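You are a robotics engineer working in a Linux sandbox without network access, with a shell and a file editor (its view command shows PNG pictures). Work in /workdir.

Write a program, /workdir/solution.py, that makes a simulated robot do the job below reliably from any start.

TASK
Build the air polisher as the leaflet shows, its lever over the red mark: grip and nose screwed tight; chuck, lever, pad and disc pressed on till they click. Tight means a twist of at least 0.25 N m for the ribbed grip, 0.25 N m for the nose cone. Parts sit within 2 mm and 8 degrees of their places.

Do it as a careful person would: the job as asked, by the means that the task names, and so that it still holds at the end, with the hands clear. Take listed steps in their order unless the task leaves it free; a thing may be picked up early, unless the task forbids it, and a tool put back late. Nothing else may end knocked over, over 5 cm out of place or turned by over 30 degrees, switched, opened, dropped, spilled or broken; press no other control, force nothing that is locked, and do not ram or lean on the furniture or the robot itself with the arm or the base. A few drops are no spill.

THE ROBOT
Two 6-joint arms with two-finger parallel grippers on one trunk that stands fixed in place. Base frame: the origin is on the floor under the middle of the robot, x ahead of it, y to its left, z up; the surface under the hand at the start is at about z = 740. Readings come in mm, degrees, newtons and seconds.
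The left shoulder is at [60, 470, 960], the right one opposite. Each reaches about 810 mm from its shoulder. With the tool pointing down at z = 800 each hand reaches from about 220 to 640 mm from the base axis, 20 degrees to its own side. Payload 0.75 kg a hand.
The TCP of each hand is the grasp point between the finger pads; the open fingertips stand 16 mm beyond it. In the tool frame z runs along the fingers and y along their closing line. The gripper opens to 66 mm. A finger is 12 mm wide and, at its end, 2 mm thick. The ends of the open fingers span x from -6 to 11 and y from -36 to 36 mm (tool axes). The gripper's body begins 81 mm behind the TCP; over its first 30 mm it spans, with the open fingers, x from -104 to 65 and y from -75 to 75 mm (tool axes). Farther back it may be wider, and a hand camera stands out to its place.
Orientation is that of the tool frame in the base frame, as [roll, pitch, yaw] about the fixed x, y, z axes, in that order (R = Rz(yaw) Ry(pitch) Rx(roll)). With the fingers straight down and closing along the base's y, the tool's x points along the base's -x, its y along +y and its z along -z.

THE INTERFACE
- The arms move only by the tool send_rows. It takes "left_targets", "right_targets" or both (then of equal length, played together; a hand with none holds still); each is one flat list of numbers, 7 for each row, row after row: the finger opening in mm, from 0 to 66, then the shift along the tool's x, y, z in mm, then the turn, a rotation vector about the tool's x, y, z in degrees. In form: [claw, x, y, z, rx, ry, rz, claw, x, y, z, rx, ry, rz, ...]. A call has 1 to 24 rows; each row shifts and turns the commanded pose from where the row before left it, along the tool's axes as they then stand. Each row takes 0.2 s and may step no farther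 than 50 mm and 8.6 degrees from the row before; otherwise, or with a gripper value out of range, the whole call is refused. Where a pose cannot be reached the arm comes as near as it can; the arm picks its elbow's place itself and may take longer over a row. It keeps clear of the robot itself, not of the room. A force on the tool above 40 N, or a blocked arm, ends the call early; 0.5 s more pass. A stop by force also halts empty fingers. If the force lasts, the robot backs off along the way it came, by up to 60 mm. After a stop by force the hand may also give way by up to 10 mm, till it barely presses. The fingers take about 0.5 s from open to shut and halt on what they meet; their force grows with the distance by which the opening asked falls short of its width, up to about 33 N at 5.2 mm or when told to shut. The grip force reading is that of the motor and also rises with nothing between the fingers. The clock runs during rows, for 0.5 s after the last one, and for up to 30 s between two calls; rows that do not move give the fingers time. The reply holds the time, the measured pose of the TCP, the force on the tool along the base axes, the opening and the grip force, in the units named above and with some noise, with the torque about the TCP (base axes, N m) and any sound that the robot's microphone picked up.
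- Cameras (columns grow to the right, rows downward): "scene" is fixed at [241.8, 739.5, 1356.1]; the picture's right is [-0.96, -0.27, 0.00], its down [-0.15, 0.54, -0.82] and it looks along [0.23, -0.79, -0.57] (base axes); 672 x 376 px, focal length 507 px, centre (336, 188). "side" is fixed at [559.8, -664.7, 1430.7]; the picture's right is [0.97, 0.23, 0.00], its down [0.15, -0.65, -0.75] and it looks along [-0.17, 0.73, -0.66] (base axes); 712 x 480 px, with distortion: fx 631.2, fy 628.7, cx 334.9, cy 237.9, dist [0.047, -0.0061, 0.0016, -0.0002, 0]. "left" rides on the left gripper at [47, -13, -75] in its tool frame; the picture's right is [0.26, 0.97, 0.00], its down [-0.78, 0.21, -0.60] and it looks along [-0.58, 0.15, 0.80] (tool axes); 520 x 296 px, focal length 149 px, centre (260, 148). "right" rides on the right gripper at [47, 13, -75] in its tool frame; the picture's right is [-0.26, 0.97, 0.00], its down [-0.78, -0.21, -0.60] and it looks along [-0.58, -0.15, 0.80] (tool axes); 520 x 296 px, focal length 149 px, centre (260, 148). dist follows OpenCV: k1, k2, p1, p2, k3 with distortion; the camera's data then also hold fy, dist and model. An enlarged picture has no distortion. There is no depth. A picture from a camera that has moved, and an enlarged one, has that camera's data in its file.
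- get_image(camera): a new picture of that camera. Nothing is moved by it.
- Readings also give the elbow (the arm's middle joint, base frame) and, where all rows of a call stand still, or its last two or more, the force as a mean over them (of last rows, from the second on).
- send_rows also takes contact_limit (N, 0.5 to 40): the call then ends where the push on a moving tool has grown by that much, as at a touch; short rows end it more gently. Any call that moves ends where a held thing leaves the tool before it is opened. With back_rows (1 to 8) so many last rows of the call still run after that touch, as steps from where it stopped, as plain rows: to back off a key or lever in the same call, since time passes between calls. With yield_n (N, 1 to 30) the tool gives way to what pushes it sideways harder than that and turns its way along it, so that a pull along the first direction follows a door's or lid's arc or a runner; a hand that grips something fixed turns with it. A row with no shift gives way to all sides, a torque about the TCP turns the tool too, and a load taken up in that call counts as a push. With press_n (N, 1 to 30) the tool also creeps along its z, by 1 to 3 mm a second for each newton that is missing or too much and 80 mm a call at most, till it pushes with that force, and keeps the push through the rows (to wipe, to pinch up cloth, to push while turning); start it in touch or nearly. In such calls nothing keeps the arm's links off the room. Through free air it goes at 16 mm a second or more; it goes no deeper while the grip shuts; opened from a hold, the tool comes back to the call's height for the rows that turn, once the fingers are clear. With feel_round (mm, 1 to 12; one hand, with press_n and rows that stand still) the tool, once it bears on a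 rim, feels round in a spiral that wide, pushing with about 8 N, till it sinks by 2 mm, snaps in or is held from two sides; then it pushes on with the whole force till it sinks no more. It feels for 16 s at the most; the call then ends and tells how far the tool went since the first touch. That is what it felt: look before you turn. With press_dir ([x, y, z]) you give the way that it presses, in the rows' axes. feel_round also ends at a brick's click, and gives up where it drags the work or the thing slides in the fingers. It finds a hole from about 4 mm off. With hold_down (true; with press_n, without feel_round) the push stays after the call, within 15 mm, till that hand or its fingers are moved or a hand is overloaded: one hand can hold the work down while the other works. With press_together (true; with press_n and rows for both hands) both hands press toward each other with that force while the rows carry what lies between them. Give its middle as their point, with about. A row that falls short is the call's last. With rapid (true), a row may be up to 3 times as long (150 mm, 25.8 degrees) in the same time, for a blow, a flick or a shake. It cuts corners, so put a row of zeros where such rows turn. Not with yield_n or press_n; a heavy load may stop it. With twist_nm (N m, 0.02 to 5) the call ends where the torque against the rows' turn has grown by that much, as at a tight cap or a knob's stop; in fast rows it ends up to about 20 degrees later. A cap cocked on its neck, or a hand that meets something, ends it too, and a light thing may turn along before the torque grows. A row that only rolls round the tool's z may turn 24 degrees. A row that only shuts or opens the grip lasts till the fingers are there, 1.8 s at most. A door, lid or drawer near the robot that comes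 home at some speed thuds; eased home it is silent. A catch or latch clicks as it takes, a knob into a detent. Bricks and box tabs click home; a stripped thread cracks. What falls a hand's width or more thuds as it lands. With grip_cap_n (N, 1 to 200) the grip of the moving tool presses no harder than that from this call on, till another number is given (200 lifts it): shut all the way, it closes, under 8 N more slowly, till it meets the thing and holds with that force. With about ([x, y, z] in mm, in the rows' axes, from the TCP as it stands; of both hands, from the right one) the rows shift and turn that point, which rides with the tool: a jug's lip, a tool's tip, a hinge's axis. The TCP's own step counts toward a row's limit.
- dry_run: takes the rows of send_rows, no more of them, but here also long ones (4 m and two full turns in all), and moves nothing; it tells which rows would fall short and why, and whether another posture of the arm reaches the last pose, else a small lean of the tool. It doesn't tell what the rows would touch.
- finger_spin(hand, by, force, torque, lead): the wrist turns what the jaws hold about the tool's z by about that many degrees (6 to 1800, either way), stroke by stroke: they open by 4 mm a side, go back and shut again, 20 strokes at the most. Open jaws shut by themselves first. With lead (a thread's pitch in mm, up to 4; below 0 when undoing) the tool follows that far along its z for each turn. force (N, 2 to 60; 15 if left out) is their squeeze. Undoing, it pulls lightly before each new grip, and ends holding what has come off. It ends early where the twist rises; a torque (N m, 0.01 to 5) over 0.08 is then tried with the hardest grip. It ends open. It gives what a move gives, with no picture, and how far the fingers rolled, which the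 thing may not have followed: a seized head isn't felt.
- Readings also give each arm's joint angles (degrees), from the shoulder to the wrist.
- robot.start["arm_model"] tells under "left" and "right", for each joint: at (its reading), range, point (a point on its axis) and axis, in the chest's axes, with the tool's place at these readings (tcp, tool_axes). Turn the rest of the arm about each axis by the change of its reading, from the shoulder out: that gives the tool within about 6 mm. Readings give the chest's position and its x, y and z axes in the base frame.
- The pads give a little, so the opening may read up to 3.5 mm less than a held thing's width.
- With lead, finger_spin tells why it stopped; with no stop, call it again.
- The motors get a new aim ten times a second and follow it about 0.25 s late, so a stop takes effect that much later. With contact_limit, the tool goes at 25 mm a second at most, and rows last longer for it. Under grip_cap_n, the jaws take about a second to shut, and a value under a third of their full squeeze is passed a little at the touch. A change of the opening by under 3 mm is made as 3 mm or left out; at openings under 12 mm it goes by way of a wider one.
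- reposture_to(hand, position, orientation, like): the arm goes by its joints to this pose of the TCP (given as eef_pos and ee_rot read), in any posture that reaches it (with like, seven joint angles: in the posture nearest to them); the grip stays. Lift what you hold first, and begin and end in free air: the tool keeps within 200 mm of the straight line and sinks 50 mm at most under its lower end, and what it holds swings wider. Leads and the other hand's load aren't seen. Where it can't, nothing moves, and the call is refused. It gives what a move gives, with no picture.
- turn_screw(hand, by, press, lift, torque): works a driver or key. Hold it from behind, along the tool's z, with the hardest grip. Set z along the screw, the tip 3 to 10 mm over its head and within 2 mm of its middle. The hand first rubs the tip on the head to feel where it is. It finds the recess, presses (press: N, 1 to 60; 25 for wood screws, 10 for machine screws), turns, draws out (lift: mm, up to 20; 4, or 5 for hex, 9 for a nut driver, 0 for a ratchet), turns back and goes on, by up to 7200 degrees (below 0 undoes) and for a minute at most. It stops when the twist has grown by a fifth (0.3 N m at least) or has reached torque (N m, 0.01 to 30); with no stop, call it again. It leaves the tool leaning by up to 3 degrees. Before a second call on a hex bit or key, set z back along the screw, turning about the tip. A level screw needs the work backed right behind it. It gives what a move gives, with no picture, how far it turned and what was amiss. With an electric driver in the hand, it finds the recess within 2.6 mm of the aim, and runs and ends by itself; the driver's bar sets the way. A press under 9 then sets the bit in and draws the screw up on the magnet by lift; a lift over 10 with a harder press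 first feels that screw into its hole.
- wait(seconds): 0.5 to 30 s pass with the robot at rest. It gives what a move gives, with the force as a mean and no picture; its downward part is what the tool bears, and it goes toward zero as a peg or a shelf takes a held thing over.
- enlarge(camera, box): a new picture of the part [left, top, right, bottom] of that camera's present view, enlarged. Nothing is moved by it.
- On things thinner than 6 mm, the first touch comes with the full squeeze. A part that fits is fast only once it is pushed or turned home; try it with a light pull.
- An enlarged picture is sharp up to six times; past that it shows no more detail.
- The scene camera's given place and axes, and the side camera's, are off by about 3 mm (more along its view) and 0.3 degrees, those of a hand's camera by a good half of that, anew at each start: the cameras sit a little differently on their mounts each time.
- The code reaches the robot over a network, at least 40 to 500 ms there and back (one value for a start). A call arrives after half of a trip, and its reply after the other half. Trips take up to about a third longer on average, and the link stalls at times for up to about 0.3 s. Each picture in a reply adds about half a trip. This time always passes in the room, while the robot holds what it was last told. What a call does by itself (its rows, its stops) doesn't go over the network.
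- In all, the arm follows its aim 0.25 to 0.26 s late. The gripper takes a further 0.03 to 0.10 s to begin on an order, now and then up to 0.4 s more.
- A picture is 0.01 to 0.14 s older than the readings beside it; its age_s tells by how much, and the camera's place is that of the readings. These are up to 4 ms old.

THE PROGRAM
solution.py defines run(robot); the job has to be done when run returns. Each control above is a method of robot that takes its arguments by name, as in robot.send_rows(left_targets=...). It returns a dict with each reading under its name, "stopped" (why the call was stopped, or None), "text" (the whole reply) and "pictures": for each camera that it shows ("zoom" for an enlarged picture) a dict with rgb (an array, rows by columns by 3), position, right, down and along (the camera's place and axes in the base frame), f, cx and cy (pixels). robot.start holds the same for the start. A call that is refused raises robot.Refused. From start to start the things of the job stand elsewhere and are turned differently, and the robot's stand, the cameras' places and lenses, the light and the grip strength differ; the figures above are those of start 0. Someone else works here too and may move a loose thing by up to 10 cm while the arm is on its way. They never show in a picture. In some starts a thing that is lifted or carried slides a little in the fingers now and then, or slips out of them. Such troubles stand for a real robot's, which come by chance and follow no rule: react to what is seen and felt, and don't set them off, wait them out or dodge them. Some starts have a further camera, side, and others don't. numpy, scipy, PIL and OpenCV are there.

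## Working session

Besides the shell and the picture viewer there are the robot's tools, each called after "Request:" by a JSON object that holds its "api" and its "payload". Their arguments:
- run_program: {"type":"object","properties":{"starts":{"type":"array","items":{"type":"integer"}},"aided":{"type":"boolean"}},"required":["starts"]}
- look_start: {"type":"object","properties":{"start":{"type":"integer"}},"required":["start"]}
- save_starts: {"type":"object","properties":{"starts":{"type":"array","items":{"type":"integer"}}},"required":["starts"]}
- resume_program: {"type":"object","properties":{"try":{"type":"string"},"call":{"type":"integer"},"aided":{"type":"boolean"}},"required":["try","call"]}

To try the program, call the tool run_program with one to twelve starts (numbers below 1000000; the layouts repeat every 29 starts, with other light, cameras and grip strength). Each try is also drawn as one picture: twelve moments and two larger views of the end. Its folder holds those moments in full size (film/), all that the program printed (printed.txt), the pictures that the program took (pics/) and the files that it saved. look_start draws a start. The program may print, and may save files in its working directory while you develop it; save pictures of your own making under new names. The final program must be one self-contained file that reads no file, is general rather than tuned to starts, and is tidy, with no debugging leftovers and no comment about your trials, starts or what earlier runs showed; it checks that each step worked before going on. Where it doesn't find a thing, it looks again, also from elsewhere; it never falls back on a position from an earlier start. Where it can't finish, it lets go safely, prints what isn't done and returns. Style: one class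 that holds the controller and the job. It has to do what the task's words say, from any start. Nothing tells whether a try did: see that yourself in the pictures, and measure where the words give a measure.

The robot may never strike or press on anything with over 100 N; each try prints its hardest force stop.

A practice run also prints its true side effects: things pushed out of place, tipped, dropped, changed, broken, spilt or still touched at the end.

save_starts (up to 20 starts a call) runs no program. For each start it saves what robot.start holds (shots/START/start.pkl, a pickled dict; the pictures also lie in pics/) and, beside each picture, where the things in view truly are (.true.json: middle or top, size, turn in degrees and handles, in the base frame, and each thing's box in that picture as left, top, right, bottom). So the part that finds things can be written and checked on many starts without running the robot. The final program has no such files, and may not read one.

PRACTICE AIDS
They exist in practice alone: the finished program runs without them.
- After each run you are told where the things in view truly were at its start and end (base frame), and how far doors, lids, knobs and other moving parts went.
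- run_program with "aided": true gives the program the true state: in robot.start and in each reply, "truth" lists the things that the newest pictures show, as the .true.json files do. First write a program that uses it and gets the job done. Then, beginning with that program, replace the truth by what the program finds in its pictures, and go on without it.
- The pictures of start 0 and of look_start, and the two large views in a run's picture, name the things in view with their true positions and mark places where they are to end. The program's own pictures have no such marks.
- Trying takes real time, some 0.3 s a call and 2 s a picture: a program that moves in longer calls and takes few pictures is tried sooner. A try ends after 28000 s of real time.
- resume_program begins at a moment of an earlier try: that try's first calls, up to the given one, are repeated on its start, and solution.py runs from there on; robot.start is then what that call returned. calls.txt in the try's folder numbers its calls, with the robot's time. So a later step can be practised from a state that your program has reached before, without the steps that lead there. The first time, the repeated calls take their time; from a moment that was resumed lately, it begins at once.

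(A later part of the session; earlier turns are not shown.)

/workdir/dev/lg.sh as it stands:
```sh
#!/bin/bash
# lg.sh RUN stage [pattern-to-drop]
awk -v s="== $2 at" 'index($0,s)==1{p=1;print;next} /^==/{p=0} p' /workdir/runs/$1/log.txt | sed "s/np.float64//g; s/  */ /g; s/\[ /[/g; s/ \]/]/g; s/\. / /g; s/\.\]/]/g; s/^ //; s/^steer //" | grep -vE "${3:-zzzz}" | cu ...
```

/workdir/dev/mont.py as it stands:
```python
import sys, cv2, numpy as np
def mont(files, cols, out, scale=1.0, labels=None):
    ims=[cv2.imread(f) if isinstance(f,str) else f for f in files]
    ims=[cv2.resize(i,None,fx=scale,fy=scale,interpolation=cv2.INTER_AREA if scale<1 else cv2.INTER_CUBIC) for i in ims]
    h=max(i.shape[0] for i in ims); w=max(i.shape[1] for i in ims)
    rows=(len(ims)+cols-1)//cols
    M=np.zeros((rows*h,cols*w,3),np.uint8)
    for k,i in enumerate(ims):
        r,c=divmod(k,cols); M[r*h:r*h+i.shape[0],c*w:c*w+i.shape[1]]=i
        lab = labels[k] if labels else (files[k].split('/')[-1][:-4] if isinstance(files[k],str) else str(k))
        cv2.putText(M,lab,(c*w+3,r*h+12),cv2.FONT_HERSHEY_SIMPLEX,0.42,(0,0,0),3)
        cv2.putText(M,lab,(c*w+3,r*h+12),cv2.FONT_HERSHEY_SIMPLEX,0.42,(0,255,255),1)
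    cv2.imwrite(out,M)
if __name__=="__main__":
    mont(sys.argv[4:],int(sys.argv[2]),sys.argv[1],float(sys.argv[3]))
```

```bash
cd /workdir; dev/lg.sh 036_start8 "drop pin" '^settle|^#[0-9]+ [lr] |^fit' 170 | head -120; cat dev/harness.py
```

```text
== drop pin at call 128
hold left cost 2.2 lean 30 az -20 world-lean 30 at [0 0 48] spot [2.5 0 7] room 20 1s
travel #130 l [505 142 857] off [-2 -2 -1] q [46 35 83 -35 44 70]
refit pin #131L n=37 0.61 
refit pin #133L n=75 0.70 
grip #139 l 0.0 3.5
travel #144 l [589 74 854] off [-0 1 -2] q [38 47 67 -4 25 2]
grip #146 l 15.5 15.6
grip #147 l 0.0 0.0
grip #149 l 16.0 16.0
grip #151 l 66.0 65.9
SEEK pin [593 72 831]
travel #153 l [520 126 923] off [0 -1 -0] q [38 29 79 -2 42 0]
travel #154 r [436 -88 923] off [-2 0 -2] q [47 23 91 -3 37 3]
refit left board+22 #155L n=385 0.55 
refit left board+22 #156R n=521 0.50 
guess pin #157L n=92 0.46 #158R n=56 0.55 0 [50] at [704 119 743] tilt 91 yaw 93
guess pin #158R n=57 0.55 #157L n=93 0.46 0 [52] at [702 118 744] tilt 91 yaw 93
guess pin #157L n=93 0.46 #158R n=57 0.55 0 [52] at [701 118 745] tilt 90 yaw 94
guess pin #159L n=91 0.47 #160R n=58 0.52 0 [50] at [705 106 743] tilt 91 yaw 92
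guess pin #160R n=58 0.53 #159L n=91 0.46 0 [49] at [702 106 744] tilt 91 yaw 93
guess pin #159L n=92 0.46 #160R n=58 0.53 0 [50] at [702 106 745] tilt 91 yaw 93
guess pin #161L n=69 0.01 #162R n=64 0.03 0 [-17] at [673 154 775] tilt 0 yaw 78
guess pin #163L n=69 0.01 #164R n=64 0.03 0 [-16] at [673 154 775] tilt 0 yaw -90
guess pin #165L n=69 0.01 #166R n=64 0.04 0 [-16] at [673 154 775] tilt 0 yaw -108
guess pin #167L n=34 0.30 #168R n=48 0.06 0 [0] at [698 59 771] tilt 38 yaw 168
guess pin #168R n=47 0.04 #167L n=37 0.33 0 [1] at [698 59 772] tilt 37 yaw 169
guess pin #167L n=37 0.31 #168R n=47 0.04 0 [0] at [698 59 771] tilt 36 yaw 169
guess pin #169L n=85 0.11 #170R n=38 0.42 0 [7] at [692 28 754] tilt 68 yaw -126
guess pin #170R n=40 0.42 #169L n=85 0.12 0 [8] at [692 28 754] tilt 68 yaw -125
guess pin #169L n=82 0.19 #170R n=65 0.51 0 [26] at [705 22 747] tilt 82 yaw -108
guess pin #171L n=41 0.00 #172R n=61 0.00 0 [-15, -15, -15, -15, -16] at [593 72 775] tilt 8 yaw -13
guess pin #173L n=53 0.00 #174R n=72 0.01 0 [-18, -18, -18] at [593 72 815] tilt 8 yaw -13
travel #175 r [300 -210 980] off [-0 0 -0] q [59 -9 119 -26 52 61]
!! pin: a place is out of the left arm's reach; trying again
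SEEK pin [593 72 831]
travel #178 r [431 -92 923] off [-1 -1 -2] q [47 21 93 -3 37 2]
refit left board+22 #179L n=385 0.56 
refit left board+22 #180R n=526 0.49 
guess pin #181L n=92 0.46 #182R n=56 0.54 0 [50] at [703 117 743] tilt 91 yaw 93
guess pin #182R n=57 0.53 #181L n=92 0.25 0 [31] at [702 117 744] tilt 90 yaw 99
guess pin #181L n=93 0.46 #182R n=57 0.55 0 [51] at [700 117 745] tilt 90 yaw 99
guess pin #183L n=86 0.46 #184R n=64 0.47 0 [46] at [705 75 744] tilt 90 yaw -86
guess pin #184R n=64 0.47 #183L n=86 0.46 0 [46] at [703 75 745] tilt 90 yaw -86
guess pin #183L n=85 0.23 #184R n=64 0.47 0 [26] at [705 75 744] tilt 90 yaw -82
guess pin #185L n=69 0.08 #186R n=63 0.04 0 [-11] at [674 153 775] tilt 0 yaw -102
guess pin #187L n=69 0.09 #188R n=63 0.04 0 [-10] at [674 153 775] tilt 0 yaw -120
guess pin #189L n=69 0.10 #190R n=63 0.05 0 [-9] at [674 153 775] tilt 0 yaw 72
guess pin #191L n=82 0.45 #192R n=68 0.52 0 [49] at [707 34 744] tilt 90 yaw 93
guess pin #192R n=69 0.52 #191L n=82 0.28 0 [36] at [707 33 744] tilt 90 yaw 98
guess pin #191L n=82 0.33 #192R n=68 0.52 0 [40] at [707 35 745] tilt 90 yaw 84
guess pin #193L n=44 0.04 #194R n=51 0.04 0 [-10] at [697 55 771] tilt 30 yaw 174
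guess pin #195L n=46 0.00 #196R n=65 0.03 3 [-15, -15, -15, -14, -16] at [593 72 799] tilt 8 yaw -13
guess pin #197L n=73 0.01 #198R n=74 0.27 2 [-17, -18, -1] at [592 73 828] tilt 17 yaw -13
guess pin #198R n=73 0.26 #197L n=73 0.01 0 [-2] at [591 73 828] tilt 17 yaw -14
guess pin #197L n=73 0.01 #198R n=72 0.27 0 [-1] at [591 72 829] tilt 17 yaw -14
travel #199 r [300 -210 980] off [-1 1 2] q [59 -9 119 -26 52 61]
!! pin: a place is out of the left arm's reach; trying again
SEEK pin [593 72 831]
travel #202 l [503 139 923] off [-0 -2 -0] q [38 25 86 -3 39 1]
travel #203 r [425 -98 923] off [-2 -1 -1] q [47 20 95 -3 36 3]
refit left board+22 #204L n=431 0.52 
refit left board+22 #205R n=518 0.50 
guess pin #206L n=90 0.48 #207R n=55 0.50 0 [48] at [704 109 743] tilt 91 yaw 94
guess pin #207R n=56 0.53 #206L n=91 0.48 0 [50] at [702 109 744] tilt 90 yaw 94
guess pin #206L n=92 0.46 #207R n=56 0.14 0 [28] at [698 109 748] tilt 90 yaw 99
guess pin #208L n=84 0.47 #209R n=62 0.46 0 [46] at [706 76 743] tilt 90 yaw -86
guess pin #209R n=63 0.12 #208L n=84 0.47 0 [25] at [702 72 747] tilt 90 yaw -84
guess pin #208L n=84 0.47 #209R n=63 0.12 0 [24] at [700 72 748] tilt 90 yaw -82
guess pin #210L n=55 0.47 #211R n=66 0.26 0 [24] at [687 113 757] tilt 64 yaw 127
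guess pin #211R n=67 0.53 #210L n=58 0.11 0 [23] at [684 112 755] tilt 70 yaw 128
guess pin #210L n=62 0.08 #211R n=67 0.55 0 [21] at [680 116 758] tilt 70 yaw 127
guess pin #212L n=89 0.10 #213R n=68 0.05 0 [-11] at [682 129 771] tilt 30 yaw 0
guess pin #214L n=64 0.29 #215R n=61 0.07 0 [4] at [706 126 773] tilt 8 yaw -156
guess pin #215R n=63 0.04 #214L n=71 0.28 0 [2] at [703 106 775] tilt 9 yaw -156
guess pin #214L n=71 0.28 #215R n=64 0.04 0 [2] at [703 105 775] tilt 9 yaw -156
guess pin #216L n=65 0.30 #217R n=61 0.04 0 [2] at [707 126 773] tilt 7 yaw -138
guess pin #217R n=64 0.05 #216L n=72 0.28 0 [2] at [703 106 775] tilt 8 yaw -138
guess pin #216L n=72 0.28 #217R n=64 0.05 0 [2] at [703 105 775] tilt 8 yaw -138
guess pin #218L n=75 0.26 #219R n=63 0.05 0 [1] at [707 122 775] tilt 6 yaw 30
guess pin #219R n=64 0.03 #218L n=74 0.28 0 [2] at [704 105 776] tilt 8 yaw 30
guess pin #218L n=74 0.29 #219R n=64 0.03 0 [2] at [704 105 777] tilt 8 yaw 30
guess pin #220L n=51 0.03 #221R n=66 0.01 4 [-16, -15, -16, -15, -15] at [593 72 807] tilt 8 yaw -13
guess pin #222L n=75 0.03 #223R n=74 0.26 2 [-18, -18, 0] at [593 73 828] tilt 17 yaw -14
guess pin #223R n=74 0.27 #222L n=75 0.01 0 [-2] at [594 74 828] tilt 17 yaw -13
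guess pin #222L n=75 0.01 #223R n=74 0.27 0 [-1] at [594 74 828] tilt 17 yaw -13
travel #224 r [300 -210 980] off [1 2 1] q [59 -8 119 -26 52 61]
!! pin: a place is out of the left arm's reach; trying again
SEEK pin [593 72 831]
travel #227 r [443 -80 923] off [-1 -0 -2] q [47 24 88 -3 38 3]
refit left board+22 #228L n=438 0.52 
refit left board+22 #229R n=519 0.49 
guess pin #230L n=77 0.19 #231R n=68 0.52 0 [28] at [691 102 753] tilt 81 yaw 117
guess pin #231R n=68 0.54 #230L n=78 0.18 0 [28] at [689 101 753] tilt 82 yaw 117
guess pin #230L n=84 0.24 #231R n=52 0.51 0 [26] at [700 100 746] tilt 97 yaw 92
guess pin #232L n=86 0.47 #233R n=65 0.48 0 [49] at [705 82 743] tilt 90 yaw -86
guess pin #233R n=66 0.09 #232L n=86 0.46 0 [23] at [699 82 748] tilt 90 yaw -84
guess pin #232L n=85 0.36 #233R n=65 0.49 0 [40] at [703 82 745] tilt 90 yaw -88
guess pin #234L n=46 0.26 #235R n=58 0.01 0 [-2] at [692 123 771] tilt 26 yaw 145
guess pin #235R n=58 0.01 #234L n=46 0.26 0 [-2] at [692 123 771] tilt 26 yaw 145
guess pin #234L n=46 0.26 #235R n=58 0.01 0 [-2] at [692 123 771] tilt 26 yaw 145
guess pin #236L n=79 0.48 #237R n=23 0.20 0 [26] at [685 132 757] tilt 64 yaw -122
guess pin #237R n=14 0.04 #236L n=75 0.11 0 [-4] at [656 119 781] tilt 58 yaw 130
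guess pin #236L n=80 0.47 #237R n=13 0.26 0 [27] at [649 130 788] tilt 58 yaw 131
guess pin #238L n=37 0.30 #239R n=47 0.05 0 [0] at [698 59 771] tilt 38 yaw 174
guess pin #239R n=47 0.05 #238L n=37 0.23 0 [-1] at [698 59 771] tilt 38 yaw 174
guess pin #238L n=37 0.23 #239R n=47 0.05 0 [-1] at [698 59 771] tilt 38 yaw 174
guess pin #240L n=44 0.04 #241R n=57 0.05 0 [-10] at [714 73 771] tilt 30 yaw 156
guess pin #242L n=48 0.42 #243R n=70 0.23 0 [19] at [686 98 758] tilt 63 yaw 129
guess pin #243R n=71 0.54 #242L n=53 0.13 0 [26] at [685 98 756] tilt 68 yaw 129
guess pin #242L n=66 0.18 #243R n=71 0.53 0 [29] at [697 96 748] tilt 75 yaw 119
guess pin #244L n=51 0.02 #245R n=65 0.02 4 [-15, -16, -16, -16, -14] at [593 72 807] tilt 8 yaw -13
guess pin #246L n=75 0.04 #247R n=72 0.28 2 [-18, -18, 0] at [591 73 828] tilt 17 yaw -14
guess pin #247R n=70 0.28 #246L n=75 0.04 0 [0] at [589 72 828] tilt 18 yaw -14
guess pin #246L n=74 0.04 #247R n=68 0.27 0 [0] at [586 70 827] tilt 19 yaw -15
travel #248 r [300 -210 980] off [0 2 1] q [59 -9 119 -26 52 61]
!! pin: a place is out of the left arm's reach; trying again
SEEK pin [593 72 831]
travel #251 l [521 126 923] off [-1 1 -2] q [38 29 80 -3 42 1]
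travel #252 r [441 -82 923] off [-2 -1 -1] q [47 24 89 -3 38 3]
# ---- development harness
import pickle, os, time, traceback, sys
np.set_printoptions(precision=2, suppress=True, linewidth=400)
class Counted:
    def __init__(s, robot, n): s.r, s.n, s.start, s.Refused = robot, n, robot.start, robot.Refused
    def __getattr__(s, k):
        f = getattr(s.r, k)
        def call(**a):
            r = f(**a); s.n += 1
            extra = [l for l in r['text'].split('\n') if not l.startswith(('time', 'left_', 'right_', 'chest', 'truth', 'stops so far', 'left joints', 'right joints'))]
            if k not in ('enlarge', 'get_image') and extra: say('   #%d' % s.n, ' | '.join(extra)[:300])
            return r
        return call
LOG = open('log.txt', 'w')
_print = print
def say(*a):
    _print(*a, file=LOG, flush=True)
def print(*a):
    say('!!', *a)
    if 'trying again' not in str(a[0]): _print(*a)
_agreement = agreement; LAST = []
def agreement(samples):
    r = _agreement(samples); LAST[:] = [samples, r]; return r
class Dev(Polisher):
    quiet = 0
    def draw(self, view, things):
        ss = visible_edges(view, things, self.covers(view))
        if not hasattr(view, 'dev'):
            view.dev = cv2.resize(np.ascontiguousarray(view.rgb[..., ::-1]), None, fx=2, fy=2, interpolation=cv2.INTER_CUBIC)
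            os.makedirs('ov', exist_ok=True)
            pickle.dump(dict(rgb=view.rgb, f=view.f, centre=view.centre, camera=world(view.camera), things={k: (t.kind, world(t)) for k, t in self.things.items()},
                         fingers=[world(f) for a in self.arms.values() for f in a.fingers], tools=[world(a.tool) for a in self.arms.values()]), open('ov/%04d.pkl' % view.n, 'wb'))
        for s in ss:
            for p, g in zip(linearise(s, [])[0], _agreement([s])):
                cv2.circle(view.dev, tuple(int(x) for x in np.rint(p * 2 + .5)), 1, (0, 255, 0) if g > .3 else (255, 0, 255), -1)
        cv2.imwrite('ov/%04d.jpg' % view.n, view.dev, [1, 88])
        a = _agreement(ss)
        return '#%d%s n=%d %.2f' % (view.n, view.hand, len(a), a.mean() if len(a) else 0)
    def names(self, things): return ','.join(t.name for t in things) if len(things) < 3 else things[0].name + '+%d' % (len(things) - 1)
    def fit(self, view, things, *a, **k):
        r = super().fit(view, things, *a, **k)
        if not self.quiet and things: say('      fit', self.names(things), self.draw(view, things), '' if r >= SEEN else 'X %.2f' % r)
        return r
    def adopt(self, outcomes):
        b = super().adopt(outcomes); self.last = (len(outcomes), [o is b for o in outcomes].index(True), [int(o.evidence) for o in outcomes]); return b
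    def refit(self, views, things, *a):
        self.quiet += 1
        try: r = super().refit(views, things, *a)
        finally: self.quiet -= 1
        say('      refit', self.names(things), *[self.draw(v, things) for v in views], '' if self.last[0] == len(views) and max(self.last[2]) - min(self.last[2]) < 4 else ('WIDE' if self.last[1] >= len(views) else 'kept%d' % self.last[1], self.last[2]), '' if r >= SEEN else 'X'); return r
    def pick_guess(self, views, root, *a, **k):
        self.quiet += 1
        try: r = super().pick_guess(views, root, *a, **k)
        finally: self.quiet -= 1
        say('      guess', root.name, *[self.draw(v, self.standing_on(root)) for v in views], self.last[1], self.last[2], 'at', middle(root).round(), 'tilt %.0f yaw %.0f' % (tilt_of(world(root)) / DEG, yaw_of(world(root)) / DEG)); return r
    def look(self, arm, *a):
        v = super().look(arm, *a); v.n = self.robot.n; v.hand = arm.hand[0].upper(); return v
    def settle(self, arm, point, goal, *a, **k):
        n = self.robot.n; r = super().settle(arm, point, goal, *a, **k)
        say('    settle', self.robot.n - n, 'calls', carry(world(arm.tool), point) - goal); return r
    def steer(self, arm, point, goal, *a, **k):
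        g = carry(world(arm.tool), point) - goal; super().steer(arm, point, goal, *a, **k)
        say('        steer #%d' % self.robot.n, arm.hand[0], g.round(1), '->', (carry(world(arm.tool), point) - goal).round(1), 'F', self.reply[arm.hand + '_wrist_force'])
    def grip(self, arm, claw, *a, **k):
        r = super().grip(arm, claw, *a, **k); say('    grip #%d' % self.robot.n, arm.hand[0], round(claw, 1), arm.width); return r
    def travel(self, arm, target, *a):
        super().travel(arm, target, *a); say('    travel #%d' % self.robot.n, arm.hand[0], target[:3, 3].round(), 'off', (world(arm.tool) - target)[:3, 3].round(), 'q', (arm.angles / DEG).round())
    def choose_hold(self, plan):
        t = time.time(); h = super().choose_hold(plan); P = world(self.things[plan.name]) @ h.grasp
        say('   hold', h.arm.hand, 'PASS' * h.passing + 'SKEW' * h.askew, 'cost %.1f lean %.0f az %.0f world-lean %.0f' % (h.cost, 180 - tilt_of(h.grasp) / DEG, azimuth_of(h.grasp) / DEG, 180 - tilt_of(P) / DEG), 'at', h.held_at, 'spot', h.spot.round(1), 'room', h.room, '%.0fs' % (time.time() - t)); return h
    def see_held(self, arm, views):
        a = arm.held.local; super().see_held(arm, views); b = arm.held.local
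        d, r = carry(b, arm.hold.held_at) - carry(a, arm.hold.held_at), turn_of(b @ inverse(a)) / DEG
        if np.abs(d).max() > 1.5 or np.abs(r).max() > 3: say('    SLID', d, r)
    def enter(self, arm, mate):
        say('   enter', mate[1]); super().enter(arm, mate); say('   in', self.height_over(arm, mate))
    def insert(self, arm, plan):
        super().insert(arm, plan); say('   down', (inverse(self.seat_of(plan)) @ world(arm.held))[:3, 3], self.reply[arm.hand + '_wrist_force'])
    def is_seated(self, plan):
        off = inverse(self.seat_of(plan)) @ world(self.things[plan.name]); r = super().is_seated(plan)
        say('  placed', plan.name, off[:3, 3], turn_of(off) / DEG, r, 'tail yaw %.1f' % (yaw_of(self.things['tail'].local) / DEG)); return r
    def is_sunk(self, *a):
        r = super().is_sunk(*a); say('  sunk', r); return r
    def twist_on(self, arm, plan):
        r = super().twist_on(arm, plan); say('    twist #%d %.2f az %.0f' % (self.robot.n, r, azimuth_of(world(arm.tool)) / DEG), (carry(world(arm.tool), plan.spot) - carry(self.seat_of(plan), plan.held_at)).round(1), self.reply[arm.hand + '_wrist_force']); return r
    def see_lift(self, arm, plan):
        r = super().see_lift(arm, plan); say('   lift %.1f' % r); return r
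    def press(self, arm, point, limit):
        a = carry(world(arm.tool), point); n = self.robot.n; super().press(arm, point, limit); say('   press', limit, self.robot.n - n, 'calls', (carry(world(arm.tool), point) - a).round(1), 'clicked', self.clicked)
    def seek(self, part):
        say('  SEEK', part.name, middle(part).round()); t = time.time(); super().seek(part); say('  FOUND', middle(part).round(1), 'tilt %.0f' % (tilt_of(world(part)) / DEG), '%.0fs' % (time.time() - t))
    def pass_on(self, giver):
        say('  PASS ON'); r = super().pass_on(giver); say('  PASSED'); return r
def run(robot):
    t0 = time.time(); name = None
    if RESUME:
        n, state = pickle.load(open(RESUME, 'rb')); job = Dev.__new__(Dev); job.__dict__.update(state); job.robot = Counted(robot, n)
        job.__dict__.setdefault('sightings', [])
        for t in job.things.values(): t.form = SHAPES[t.kind]
    else:
        job = Dev(Counted(robot, 0)); job.done = []
    def snap(name):
        job.done.append(name)
        pickle.dump((job.robot.n, {k: v for k, v in job.__dict__.items() if k != 'robot'}), open('snap_%s.pkl' % name.replace(' ', '_'), 'wb'))
    job.mark = None
    try:
        for name, stage in job.stages():
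            name = name.replace('finding the parts', 'survey').replace('turning the slot for', 'turn')
            if UNTIL in job.done: break
            if name in job.done: continue
            say('== %s at call %d, time %.0f, real %.0f' % (name, job.robot.n, job.reply['time'], time.time() - t0))
            if not job.persist(name, stage):
                print('GAVE UP', name); break
            snap(name)
            if name == 'survey':
                say('   offsets', *[(a.offsets / DEG).round(1) for a in job.arms.values()])
                for k in ('left board', 'right board', 'fixture'): say('  ', k, world(job.things[k])[:3, 3], round(yaw_of(world(job.things[k])) / DEG, 1))
        if AFTER: AFTER(job)
        if UNTIL == 'all': say('== withdraw at call', job.robot.n); job.persist('withdraw', job.withdraw)
    except Exception:
        print('FAILED in', name, traceback.format_exc()[-700:])
    print('done', job.done[-1:], 'calls', job.robot.n, 'real', round(time.time() - t0))
AFTER = None
```

```bash
cd /workdir; cat ov.sh; ./ov.sh 036_start8 0.8 2 155 156 179 180; cat dev/sk.py
```

```text
#!/bin/bash
# ov.sh RUN scale cols n1 n2 ...
d=$(ls -d /workdir/runs/$1*/ | head -1); s=$2; c=$3; shift 3
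python /workdir/dev/mont.py /workdir/dev/m1.png $c $s $(for n in "$@"; do printf "$d/ov/%04d.jpg " $n; done)
# offline seek on saved views
exec(''.join(open(f).read() for f in sorted(__import__('glob').glob('/workdir/src/[a-g]_*.py'))))
import pickle,sys,re,glob,time
np.set_printoptions(precision=0,suppress=True,linewidth=250)
def load(run,name,ns):
    """ns: [(n,hand)]"""
    job=Polisher.__new__(Polisher); job.__dict__.update(pickle.load(open(f'/workdir/runs/{run}/snap_survey.pkl','rb'))[1]); job.robot=None
    for t in job.things.values(): t.form=SHAPES[t.kind]; t.strayed=False
    views={}
    for n,h in ns:
        a=job.arms['left' if h=='L' else 'right']
        d=pickle.load(open('/workdir/runs/%s/ov/%04d.pkl'%(run,n),'rb')); k=0 if a.hand=='left' else 1
        T=d['tools'][k]; a.camera.local=inverse(T)@d['camera']; q=job.angles_for(a,T,np.array([-job.bearing(a,T[:3,3]),25*DEG,95*DEG,0,40*DEG,0]))[0]; a.angles=q; a.play=inverse(forward(a.chain,q+a.offsets)[0])@inverse(a.base.local)@T; a.tool.local=inverse(a.base.local)@T
        for f,P in zip(a.fingers,d['fingers'][2*k:2*k+2]): f.local=inverse(T)@P
        job.doubt(a.tool,spread(.2,.1))
        views[a.hand]=dict(rgb=d['rgb'],f=d['f'],cx=d['centre'][0]+.5,cy=d['centre'][1]+.5)
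    for k,t in job.things.items():
        t.local=d['things'][k][1] if t.parent is None else inverse(d['things'][t.parent.name][1])@d['things'][k][1]
    part=job.things[name]; job.hand_over(part,None,LEVEL,d['things'][name][1]); part.lost=True
    job.look=lambda arm,*a: view_of(views[arm.hand],arm.camera)
    job.sightings=[]
    return job,part
def seeks(pattern):
    for f in sorted(glob.glob(f'/workdir/runs/{pattern}/log.txt')):
        run=f.split('/')[-2]; L=open(f).read().split('\n'); seen=set()
        for i,l in enumerate(L):
            m=re.match(r'  SEEK (.*) \[(.*)\]',l)
            if not m: continue
            c=np.array(list(map(float,m[2].split()))); ns=[]; res=None
            if (m[1],*c) in seen or c[0]>680: continue
            seen.add((m[1],*c))
            for l2 in L[i+1:]:
                if l2.startswith('      refit') and len(ns)<2: g=re.search(r'#(\d+)([LR])',l2); ns.append((int(g[1]),g[2]))
                if l2.startswith('  FOUND'): res=np.array(list(map(float,re.search(r'\[(.*)\]',l2)[1].split()))); break
                if l2.startswith(('!!','  SEEK','==')): break
            if len(ns)==2: yield run,m[1],c,ns,res
```

View /workdir/dev/m1.png

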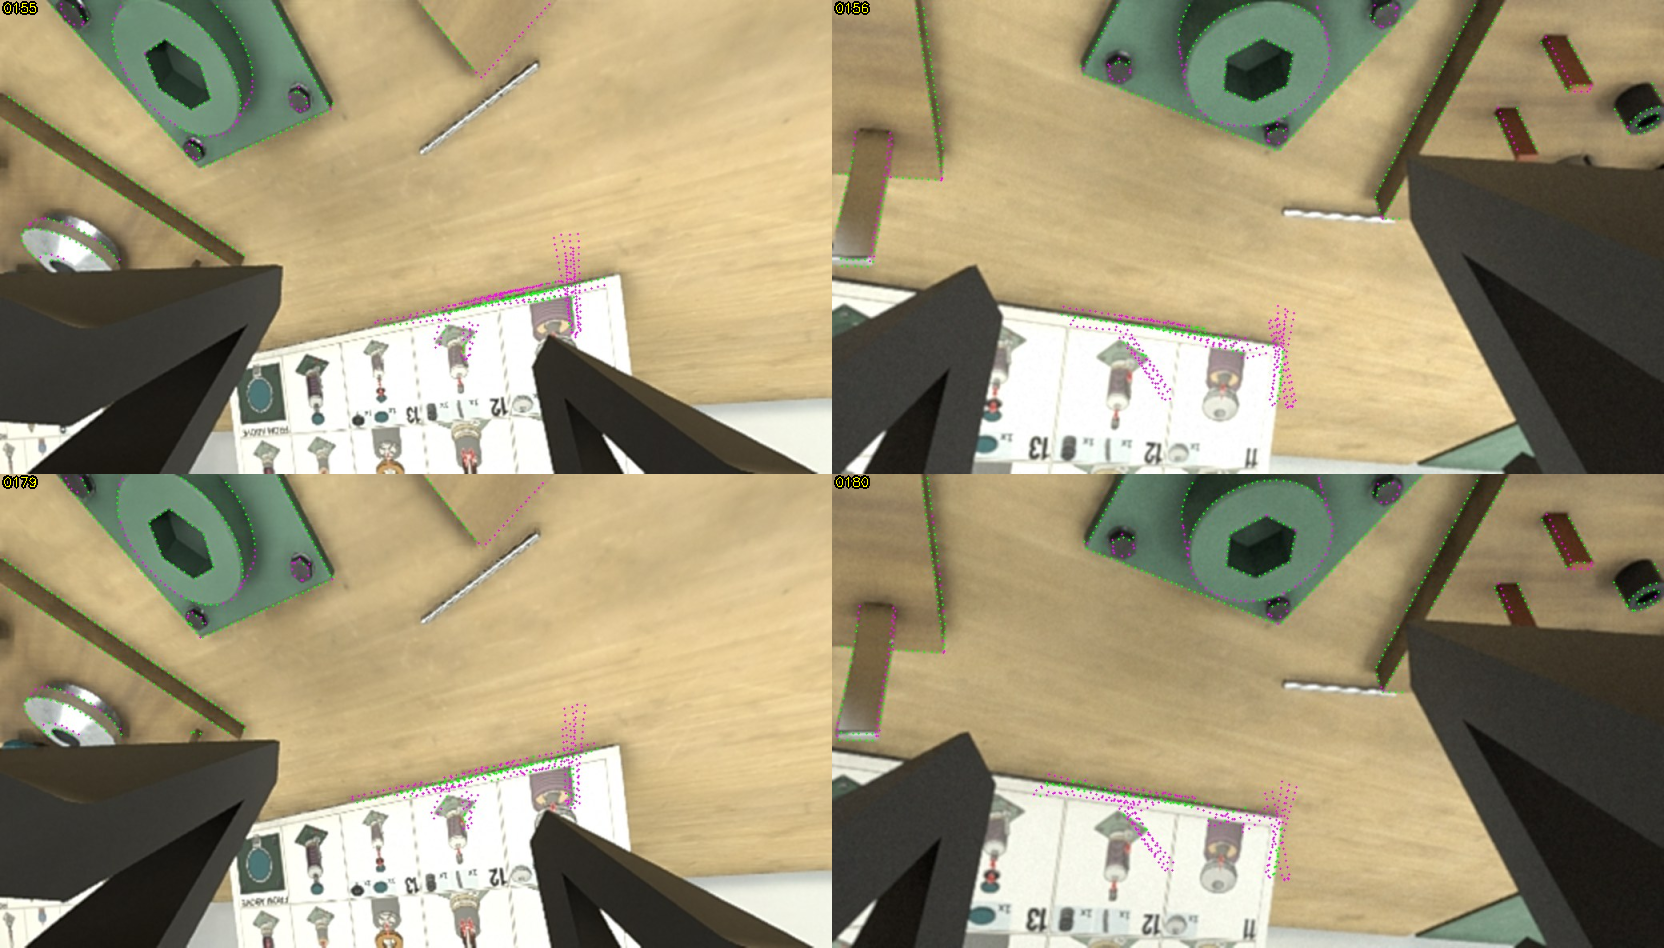

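```bash
cd /workdir; cat src/d_sight.py
```

```text
# ---------------------------------------------------------------- fitting shapes to pictures

BINS = 8


def frame(name, local, parent=None, form=None):
    """A rigid thing: its pose in its parent, and its shape if it has one."""
    return SimpleNamespace(name=name, local=local, parent=parent, form=form, slot=None, lost=False, strayed=False)


def world(thing):
    return thing.local if thing.parent is None else world(thing.parent) @ thing.local


def lineage(thing):
    return [] if thing is None else [thing] + lineage(thing.parent)


def middle(thing):
    return carry(world(thing), middle_of(thing.form))


def skin_of(thing):
    return carry(world(thing), thing.form.skin)


def top_of(thing):
    return skin_of(thing)[:, 2].max()


def level_spread(thing, shift, angle):
    """A covariance of a thing's pose, along the base axes and about its middle."""
    return spread(shift, angle, pose(middle_of(thing.form), world(thing)[:3, :3].T))


def among(thing, things):
    return any(thing is each for each in things)


def count_of(samples):
    return sum(len(sample.points) for sample in samples)


def view_of(picture, camera):
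    """A picture made ready for fitting: colour gradients, and edge strength by direction."""
    image = cv2.GaussianBlur(np.asarray(picture["rgb"], np.float32), (0, 0), 0.9)
    gx, gy = (cv2.Sobel(image, cv2.CV_32F, *order, scale=0.125) for order in ((1, 0), (0, 1)))
    xx, yy, xy = ((a * b).mean(axis=2) for a, b in ((gx, gx), (gy, gy), (gx, gy)))
    floor = 0.7 + 1.5 * np.sqrt(np.median(xx + yy)) + 0.012 * cv2.blur(image.mean(axis=2), (7, 7))
    tensor = np.dstack([xx - yy, 2 * xy]) / (floor ** 2)[..., None]
    return SimpleNamespace(camera=camera, f=float(picture["f"]), rgb=picture["rgb"], gx=gx, gy=gy, floor=floor,
                           centre=np.array([picture["cx"], picture["cy"]]) - 0.5, size=np.array(image.shape[1::-1]),
                           tensor=tensor, maps={})


def edge_maps(view, blur):
    """For each direction, how near each pixel is to an edge of that direction."""
    if blur not in view.maps:
        layers = []
        for angle in np.arange(BINS) * 2 * np.pi / BINS:
            along = view.tensor @ np.float32([np.cos(angle), np.sin(angle)])
            power = np.maximum(2.5 * along - 1.5 * np.linalg.norm(view.tensor, axis=2), 0)
            layer = cv2.GaussianBlur(1 - 1 / np.sqrt(1 + 0.5 * power), (0, 0), blur)
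            layers.append(layer - cv2.GaussianBlur(layer, (0, 0), 2 * blur + 3))
        view.maps[blur] = np.pad(np.array(layers) * np.hypot(1, blur / 1.5), ((0, 0), (1, 1), (1, 1)))
    return view.maps[blur]


def project(view, points):
    local = carry(inverse(world(view.camera)), points)
    return local[..., :2] / np.maximum(local[..., 2:], 1e-3) * view.f + view.centre, local[..., 2]


def ray_of(view, pixels):
    camera = world(view.camera)
    flat = (np.asarray(pixels, float) - view.centre) / view.f
    return camera[:3, 3], flat @ camera[:3, :2].T + camera[:3, 2]


def redness(view, point):
    """By what share of its brightness red exceeds green around a point."""
    red, green, blue = cv2.getRectSubPix(np.float32(view.rgb), (3, 3), tuple(project(view, point)[0])).mean(axis=(0, 1))
    return (red - green) / (red + green + blue + 1)


def visible_edges(view, things, covers, pitch=4.0, margin=0):
    """Samples, about pitch pixels apart, of those edges of the things that the view should show."""
    eye = world(view.camera)[:3, 3]
    samples = []
    for thing in things:
        place = world(thing)
        points, tangents, outward, labels = outline_of(thing.form, carry(inverse(place), eye))
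        pixels, depth = project(view, carry(place, points))
        length = np.linalg.norm(project(view, carry(place, points + tangents * SPACING))[0] - pixels, axis=1)
        keep = (depth > 20) & (pixels > 2 - margin).all(axis=1) & (pixels < view.size - 3 + margin).all(axis=1)
        keep &= np.diff(np.floor(np.cumsum(np.minimum(length, pitch)) / pitch), prepend=0) > 0
        keep = np.flatnonzero(keep)
        lifted = carry(place, points + 0.25 * outward)
        for cover in [thing] + [each for each in covers if each is not thing]:
            if len(keep):
                back = inverse(world(cover))
                keep = keep[~hides(cover.form, carry(back, lifted[keep]), carry(back, eye))]
        if len(keep):
            samples.append(SimpleNamespace(view=view, thing=thing, points=points[keep], tangents=tangents[keep],
                                           labels=labels[keep]))
    return samples


def linearise(sample, free):
    """Pixels, edge normals, depths, and how the pixels move with each free frame's twist."""
    view, place = sample.view, world(sample.thing)
    camera = world(view.camera)
    points = carry(place, sample.points)
    pixels, depth = project(view, points)
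    flat = (pixels - view.centre) / view.f
    gain = (camera[:3, :2].T[None] - flat[:, :, None] * camera[:3, 2]) * (view.f / depth)[:, None, None]
    along = unit(np.einsum("nij,nj->ni", gain, sample.tangents @ place[:3, :3].T))
    jacobian = np.zeros((len(points), 2, 6 * len(free)))
    carried, seeing = lineage(sample.thing), lineage(view.camera)
    for index, thing in enumerate(free):
        sign = among(thing, carried) - among(thing, seeing)
        if sign:
            axes = world(thing)
            local = gain @ axes[:3, :3]
            jacobian[:, :, 6 * index:6 * index + 3] = sign * local
            jacobian[:, :, 6 * index + 3:6 * index + 6] = sign * np.cross(carry(inverse(axes), points)[:, None], local)
    return pixels, along[:, ::-1] * (1, -1), depth, jacobian


def nearest_edges(view, pixels, normals, reach):
    """Along each normal: the offset of the likeliest edge in the picture and its strength (0 to 1)."""
    offsets = np.arange(-np.ceil(reach * 2 + 1.5), np.ceil(reach * 2 + 1.5) + 0.1, 0.5)
    tangents = normals[:, ::-1] * (1, -1)
    gx = gy = 0
    for slide in (-1.2, 1.2):
        spots = (pixels + slide * tangents)[:, None] + offsets[:, None] * normals[:, None]
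        u, v = np.float32(spots[..., 0]), np.float32(spots[..., 1])
        gx = gx + 0.5 * cv2.remap(view.gx, u, v, cv2.INTER_CUBIC)
        gy = gy + 0.5 * cv2.remap(view.gy, u, v, cv2.INTER_CUBIC)
    across = ((gx * normals[:, :1, None] + gy * normals[:, 1:, None]) ** 2).mean(axis=2)
    along = ((gx * tangents[:, :1, None] + gy * tangents[:, 1:, None]) ** 2).mean(axis=2)
    floor = cv2.remap(view.floor, u, v, cv2.INTER_LINEAR, borderMode=cv2.BORDER_REPLICATE)
    strength = 1 - 1 / np.sqrt(1 + 0.5 * np.maximum(across - 4 * along, 0) / floor ** 2)
    size = np.sqrt(across)
    before, middle, after = size[:, :-2], size[:, 1:-1], size[:, 2:]
    peak = (middle > before) & (middle >= after)
    exact = offsets[1:-1] + 0.25 * (before - after) / np.minimum(before - 2 * middle + after, -1e-9)
    strength = np.where(peak, strength[:, 1:-1], 0)
    best = np.argmax(strength * size[:, 1:-1] ** 0.25 * np.exp(-0.5 * (exact / reach) ** 2), axis=1)
    rows = np.arange(len(best))
    return np.where(strength[rows, best] > 0, exact[rows, best], 0), strength[rows, best]


def nudge(free, twists):
    for thing, twist in zip(free, np.reshape(twists, (-1, 6))):
        thing.local = thing.local @ step_of(twist)


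def edge_noise(view, depth):
    """Pixels by which one sample may be off; neighbours err together, which the factor allows for."""
    return 2.5 * np.hypot(0.35, 0.1 * view.f / depth)


def refine(samples, free, priors, cov, reaches):
    """Gauss-Newton on the free frames, from their priors and the edges; gives the joint covariance."""
    stiffness = np.linalg.inv(cov)
    for reach in reaches:
        offset = np.concatenate([twist_between(prior, thing.local) for prior, thing in zip(priors, free)])
        rows = [(np.zeros((0, len(offset))), np.zeros(0), np.zeros(0), np.zeros(0))]
        for sample in samples:
            pixels, normals, depth, jacobian = linearise(sample, free)
            width = np.maximum(reach, 0.2 * sample.view.f / np.median(depth))
            gap, strength = nearest_edges(sample.view, pixels, normals, width)
            rows.append((np.einsum("ni,nij->nj", normals, jacobian), gap,
                         strength / edge_noise(sample.view, depth) ** 2, np.full(len(gap), width)))
        slope, gap, trust, width = (np.concatenate(column) for column in zip(*rows))
        change = np.zeros(len(offset))
        for _ in range(3):
            weight = trust / (1 + ((gap - slope @ change) / (0.9 * width)) ** 2) ** 2
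            normal = stiffness + slope.T @ (slope * weight[:, None])
            change = np.linalg.solve(normal, slope.T @ (weight * gap) - stiffness @ offset)
        nudge(free, change)
    return np.linalg.inv(normal)


def agreement(samples):
    """Per sample: how well an edge in the picture bears it out (0 to 1)."""
    scores = [np.zeros(0)]
    for sample in samples:
        pixels, normals, depth, _ = linearise(sample, [])
        width = max(1.0, 0.3 * sample.view.f / np.median(depth))
        gap, strength = nearest_edges(sample.view, pixels, normals, width)
        scores.append(strength * np.exp(-0.5 * (gap / width) ** 2))
    return np.concatenate(scores)


def search(samples, free, cov, tries=3):
    """Moves the free frames to where the samples of one view fit best, within their uncertainty."""
    view = samples[0].view
    pixels, normals, _, jacobian = (np.concatenate(column) for column in zip(*(linearise(s, free) for s in samples)))
    every = slice(None, None, len(pixels) // 350 + 1)
    pixels, normals, jacobian = pixels[every], normals[every], jacobian[every]
    bins = np.rint(np.arctan2(normals[:, 1], normals[:, 0]) / np.pi * BINS).astype(int) % BINS
    root = np.linalg.cholesky(cov)
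    moves = (jacobian @ root).reshape(2 * len(pixels), -1)
    powers, modes = np.linalg.eigh(moves.T @ moves / len(pixels))
    modes, sizes = modes.T[powers > 0.16][::-1], np.sqrt(powers[powers > 0.16])[::-1]
    if not len(sizes):
        return
    moves = np.float32(moves @ modes.T)
    chance = np.random.default_rng(0)

    def merit(guesses, blur):
        spots = (np.float32(guesses) @ moves.T).reshape(len(guesses), -1, 2) + np.float32(pixels + 1.5)
        u, v = (np.clip(spots[..., k], 0, view.size[k] + 1).astype(np.int32) for k in (0, 1))
        return edge_maps(view, blur)[bins, v, u].mean(axis=1) - 0.002 * (guesses ** 2).sum(axis=1)

    blur = float(np.clip(np.rint(max(sizes[0] / 8, sizes[min(2, len(sizes) - 1)] / 3)), 2, 5))
    guesses = chance.standard_normal((5000, len(sizes))) * np.where(sizes > 0.5 * sizes[0], 1.6, 1.0)
    guesses[0] = 0
    guesses = guesses[np.argsort(-merit(guesses, blur))]
    priors, results = [thing.local for thing in free], []
    for _ in range(tries):
        best = guesses[0]
        guesses = guesses[np.linalg.norm((guesses - best) * sizes, axis=1) > 2.5 * blur]
        for level in (blur, blur, 2.0, 2.0, 1.0, 1.0):
            crowd = best + chance.standard_normal((300, len(sizes))) * np.minimum(0.8 * level / sizes, 0.8)
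            crowd[0] = best
            best = crowd[np.argsort(-merit(crowd, level))[:8]].mean(axis=0)
        nudge(free, root @ modes.T @ best)
        refine(samples, free, priors, cov, (3, 2, 1.5, 1))
        offset = np.concatenate([twist_between(prior, thing.local) for prior, thing in zip(priors, free)])
        doubt = 0.002 * (np.linalg.solve(root, offset) ** 2).sum()
        results.append((agreement(samples).mean() - doubt, [thing.local for thing in free]))
        for thing, prior in zip(free, priors):
            thing.local = prior
        if not len(guesses):
            break
    for thing, local in zip(free, max(results, key=lambda result: result[0])[1]):
        thing.local = local


def blank_out(view, things, covers, height):
    """Wipes from a view the edges and outlines of known things, and all that the covers hide of a level plane."""
    pixels = np.stack(np.meshgrid(*(np.arange(0, size, 2) for size in view.size)), axis=-1)
    eye, rays = ray_of(view, pixels.reshape(-1, 2))
    floor = eye + rays * (height - eye[2]) / np.minimum(rays[:, 2:], -0.05)
    backs = [inverse(world(cover)) for cover in covers]
    mask = np.any([hides(cover.form, carry(back, floor), carry(back, eye)) for cover, back in zip(covers, backs)], axis=0)
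    mask = cv2.resize(np.uint8(mask).reshape(pixels.shape[:2]), tuple(view.size.tolist()), interpolation=cv2.INTER_NEAREST)
    for sample in visible_edges(view, things, covers, pitch=1.0):
        mask[tuple(np.rint(linearise(sample, [])[0]).astype(int).T[::-1])] = 1
    for thing in things:
        skin = skin_of(thing)
        foot, depth = project(view, skin[skin[:, 2] < skin[:, 2].min() + 0.8])
        if depth.min() > 20 and thing.parent is None:
            cv2.polylines(mask, [cv2.convexHull(np.int32(np.rint(foot)))], True, 1, 2)
    mask = cv2.dilate(mask, np.ones((5, 5), np.uint8)) > 0
    view.tensor[mask], view.gx[mask], view.gy[mask], view.maps = 0, 0, 0, {}


def merits_of(view, things, shifts, blur):
    """How well a view bears things out, for each of many shifts."""
    back, samples = inverse(world(view.camera)), visible_edges(view, things, things, margin=1000)
    if not samples:
        return np.zeros(len(shifts))
    points = np.concatenate([carry(back @ world(sample.thing), sample.points) for sample in samples])
    normals = np.concatenate([linearise(sample, [])[1] for sample in samples])
    every, moved = slice(None, None, len(points) // 200 + 1), np.float32(shifts @ back[:3, :3].T)
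    bins = np.rint(np.arctan2(normals[every, 1], normals[every, 0]) / np.pi * BINS).astype(int) % BINS
    x, y, z = (moved[:, None, k] + np.float32(points[every, k]) for k in range(3))
    gain = np.float32(view.f) / np.maximum(z, 1)
    u, v = (np.clip(each * gain + np.float32(view.centre[k] + 1.5), 0, view.size[k] + 1).astype(np.int32)
            for k, each in enumerate((x, y)))
    return edge_maps(view, blur)[bins, v, u].mean(axis=1)


def scan(views, root, things, centre, radius, yaws, keep=4, rest=np.eye(4), floor=None):
    """Likely poses of a frame with its things, in a resting pose within a radius of the centre, or on the floor there."""
    scale = views[0].f / max(project(views[0], centre)[1], 80)
    blur = float(np.clip(np.rint(radius * scale / 60), 1, 3))
    stride = 1.3 * blur / scale
    ticks = np.arange(-radius, radius + stride, stride)
    shifts = np.stack(np.meshgrid(ticks, ticks, [0.0]), axis=-1).reshape(-1, 3)
    shifts = shifts[np.linalg.norm(shifts, axis=1) <= radius]
    if floor is not None:
        shifts[:, 2] = floor(centre + shifts) - centre[2]
    kept, parent, merits = root.local, np.eye(4) if root.parent is None else world(root.parent), []
    for yaw in yaws:
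        root.local = inverse(parent) @ pose(centre, yaw=yaw) @ rest
        merits.append(sum(merits_of(view, things, shifts, blur) for view in views))
    root.local, merits, found = kept, np.array(merits), []
    for _ in range(keep):
        row, column = np.unravel_index(np.argmax(merits), merits.shape)
        found.append(pose(centre + shifts[column], yaw=yaws[row]) @ rest)
        merits[np.ix_(abs(wrap(yaws - yaws[row])) < 15 * DEG, np.linalg.norm(shifts - shifts[column], axis=1) < 4 * stride)] = -1
    return found
```

```bash
cd /workdir; ls shots | head -30; ls shots/1 shots/1/pics; cat dev/mont.py; python dev/mont.py dev/m1.png 5 0.5 $(for s in $(seq 0 19); do ls shots/$s/pics/*scene.png; done)
```

```text
0
1
10
11
12
13
14
15
16
17
18
19
2
3
4
5
6
7
8
9
shots/1:
pics
start.pkl

shots/1/pics:
000_left.json
000_left.png
000_left.true.json
000_right.json
000_right.png
000_right.true.json
000_scene.json
000_scene.png
000_scene.true.json
000_side.json
000_side.png
000_side.true.json
import sys, cv2, numpy as np
def mont(files, cols, out, scale=1.0, labels=None):
    ims=[cv2.imread(f) if isinstance(f,str) else f for f in files]
    ims=[cv2.resize(i,None,fx=scale,fy=scale,interpolation=cv2.INTER_AREA if scale<1 else cv2.INTER_CUBIC) for i in ims]
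    h=max(i.shape[0] for i in ims); w=max(i.shape[1] for i in ims)
    rows=(len(ims)+cols-1)//cols
    M=np.zeros((rows*h,cols*w,3),np.uint8)
    for k,i in enumerate(ims):
        r,c=divmod(k,cols); M[r*h:r*h+i.shape[0],c*w:c*w+i.shape[1]]=i
        lab = labels[k] if labels else (files[k].split('/')[-1][:-4] if isinstance(files[k],str) else str(k))
        cv2.putText(M,lab,(c*w+3,r*h+12),cv2.FONT_HERSHEY_SIMPLEX,0.42,(0,0,0),3)
        cv2.putText(M,lab,(c*w+3,r*h+12),cv2.FONT_HERSHEY_SIMPLEX,0.42,(0,255,255),1)
    cv2.imwrite(out,M)
if __name__=="__main__":
    mont(sys.argv[4:],int(sys.argv[2]),sys.argv[1],float(sys.argv[3]))
```

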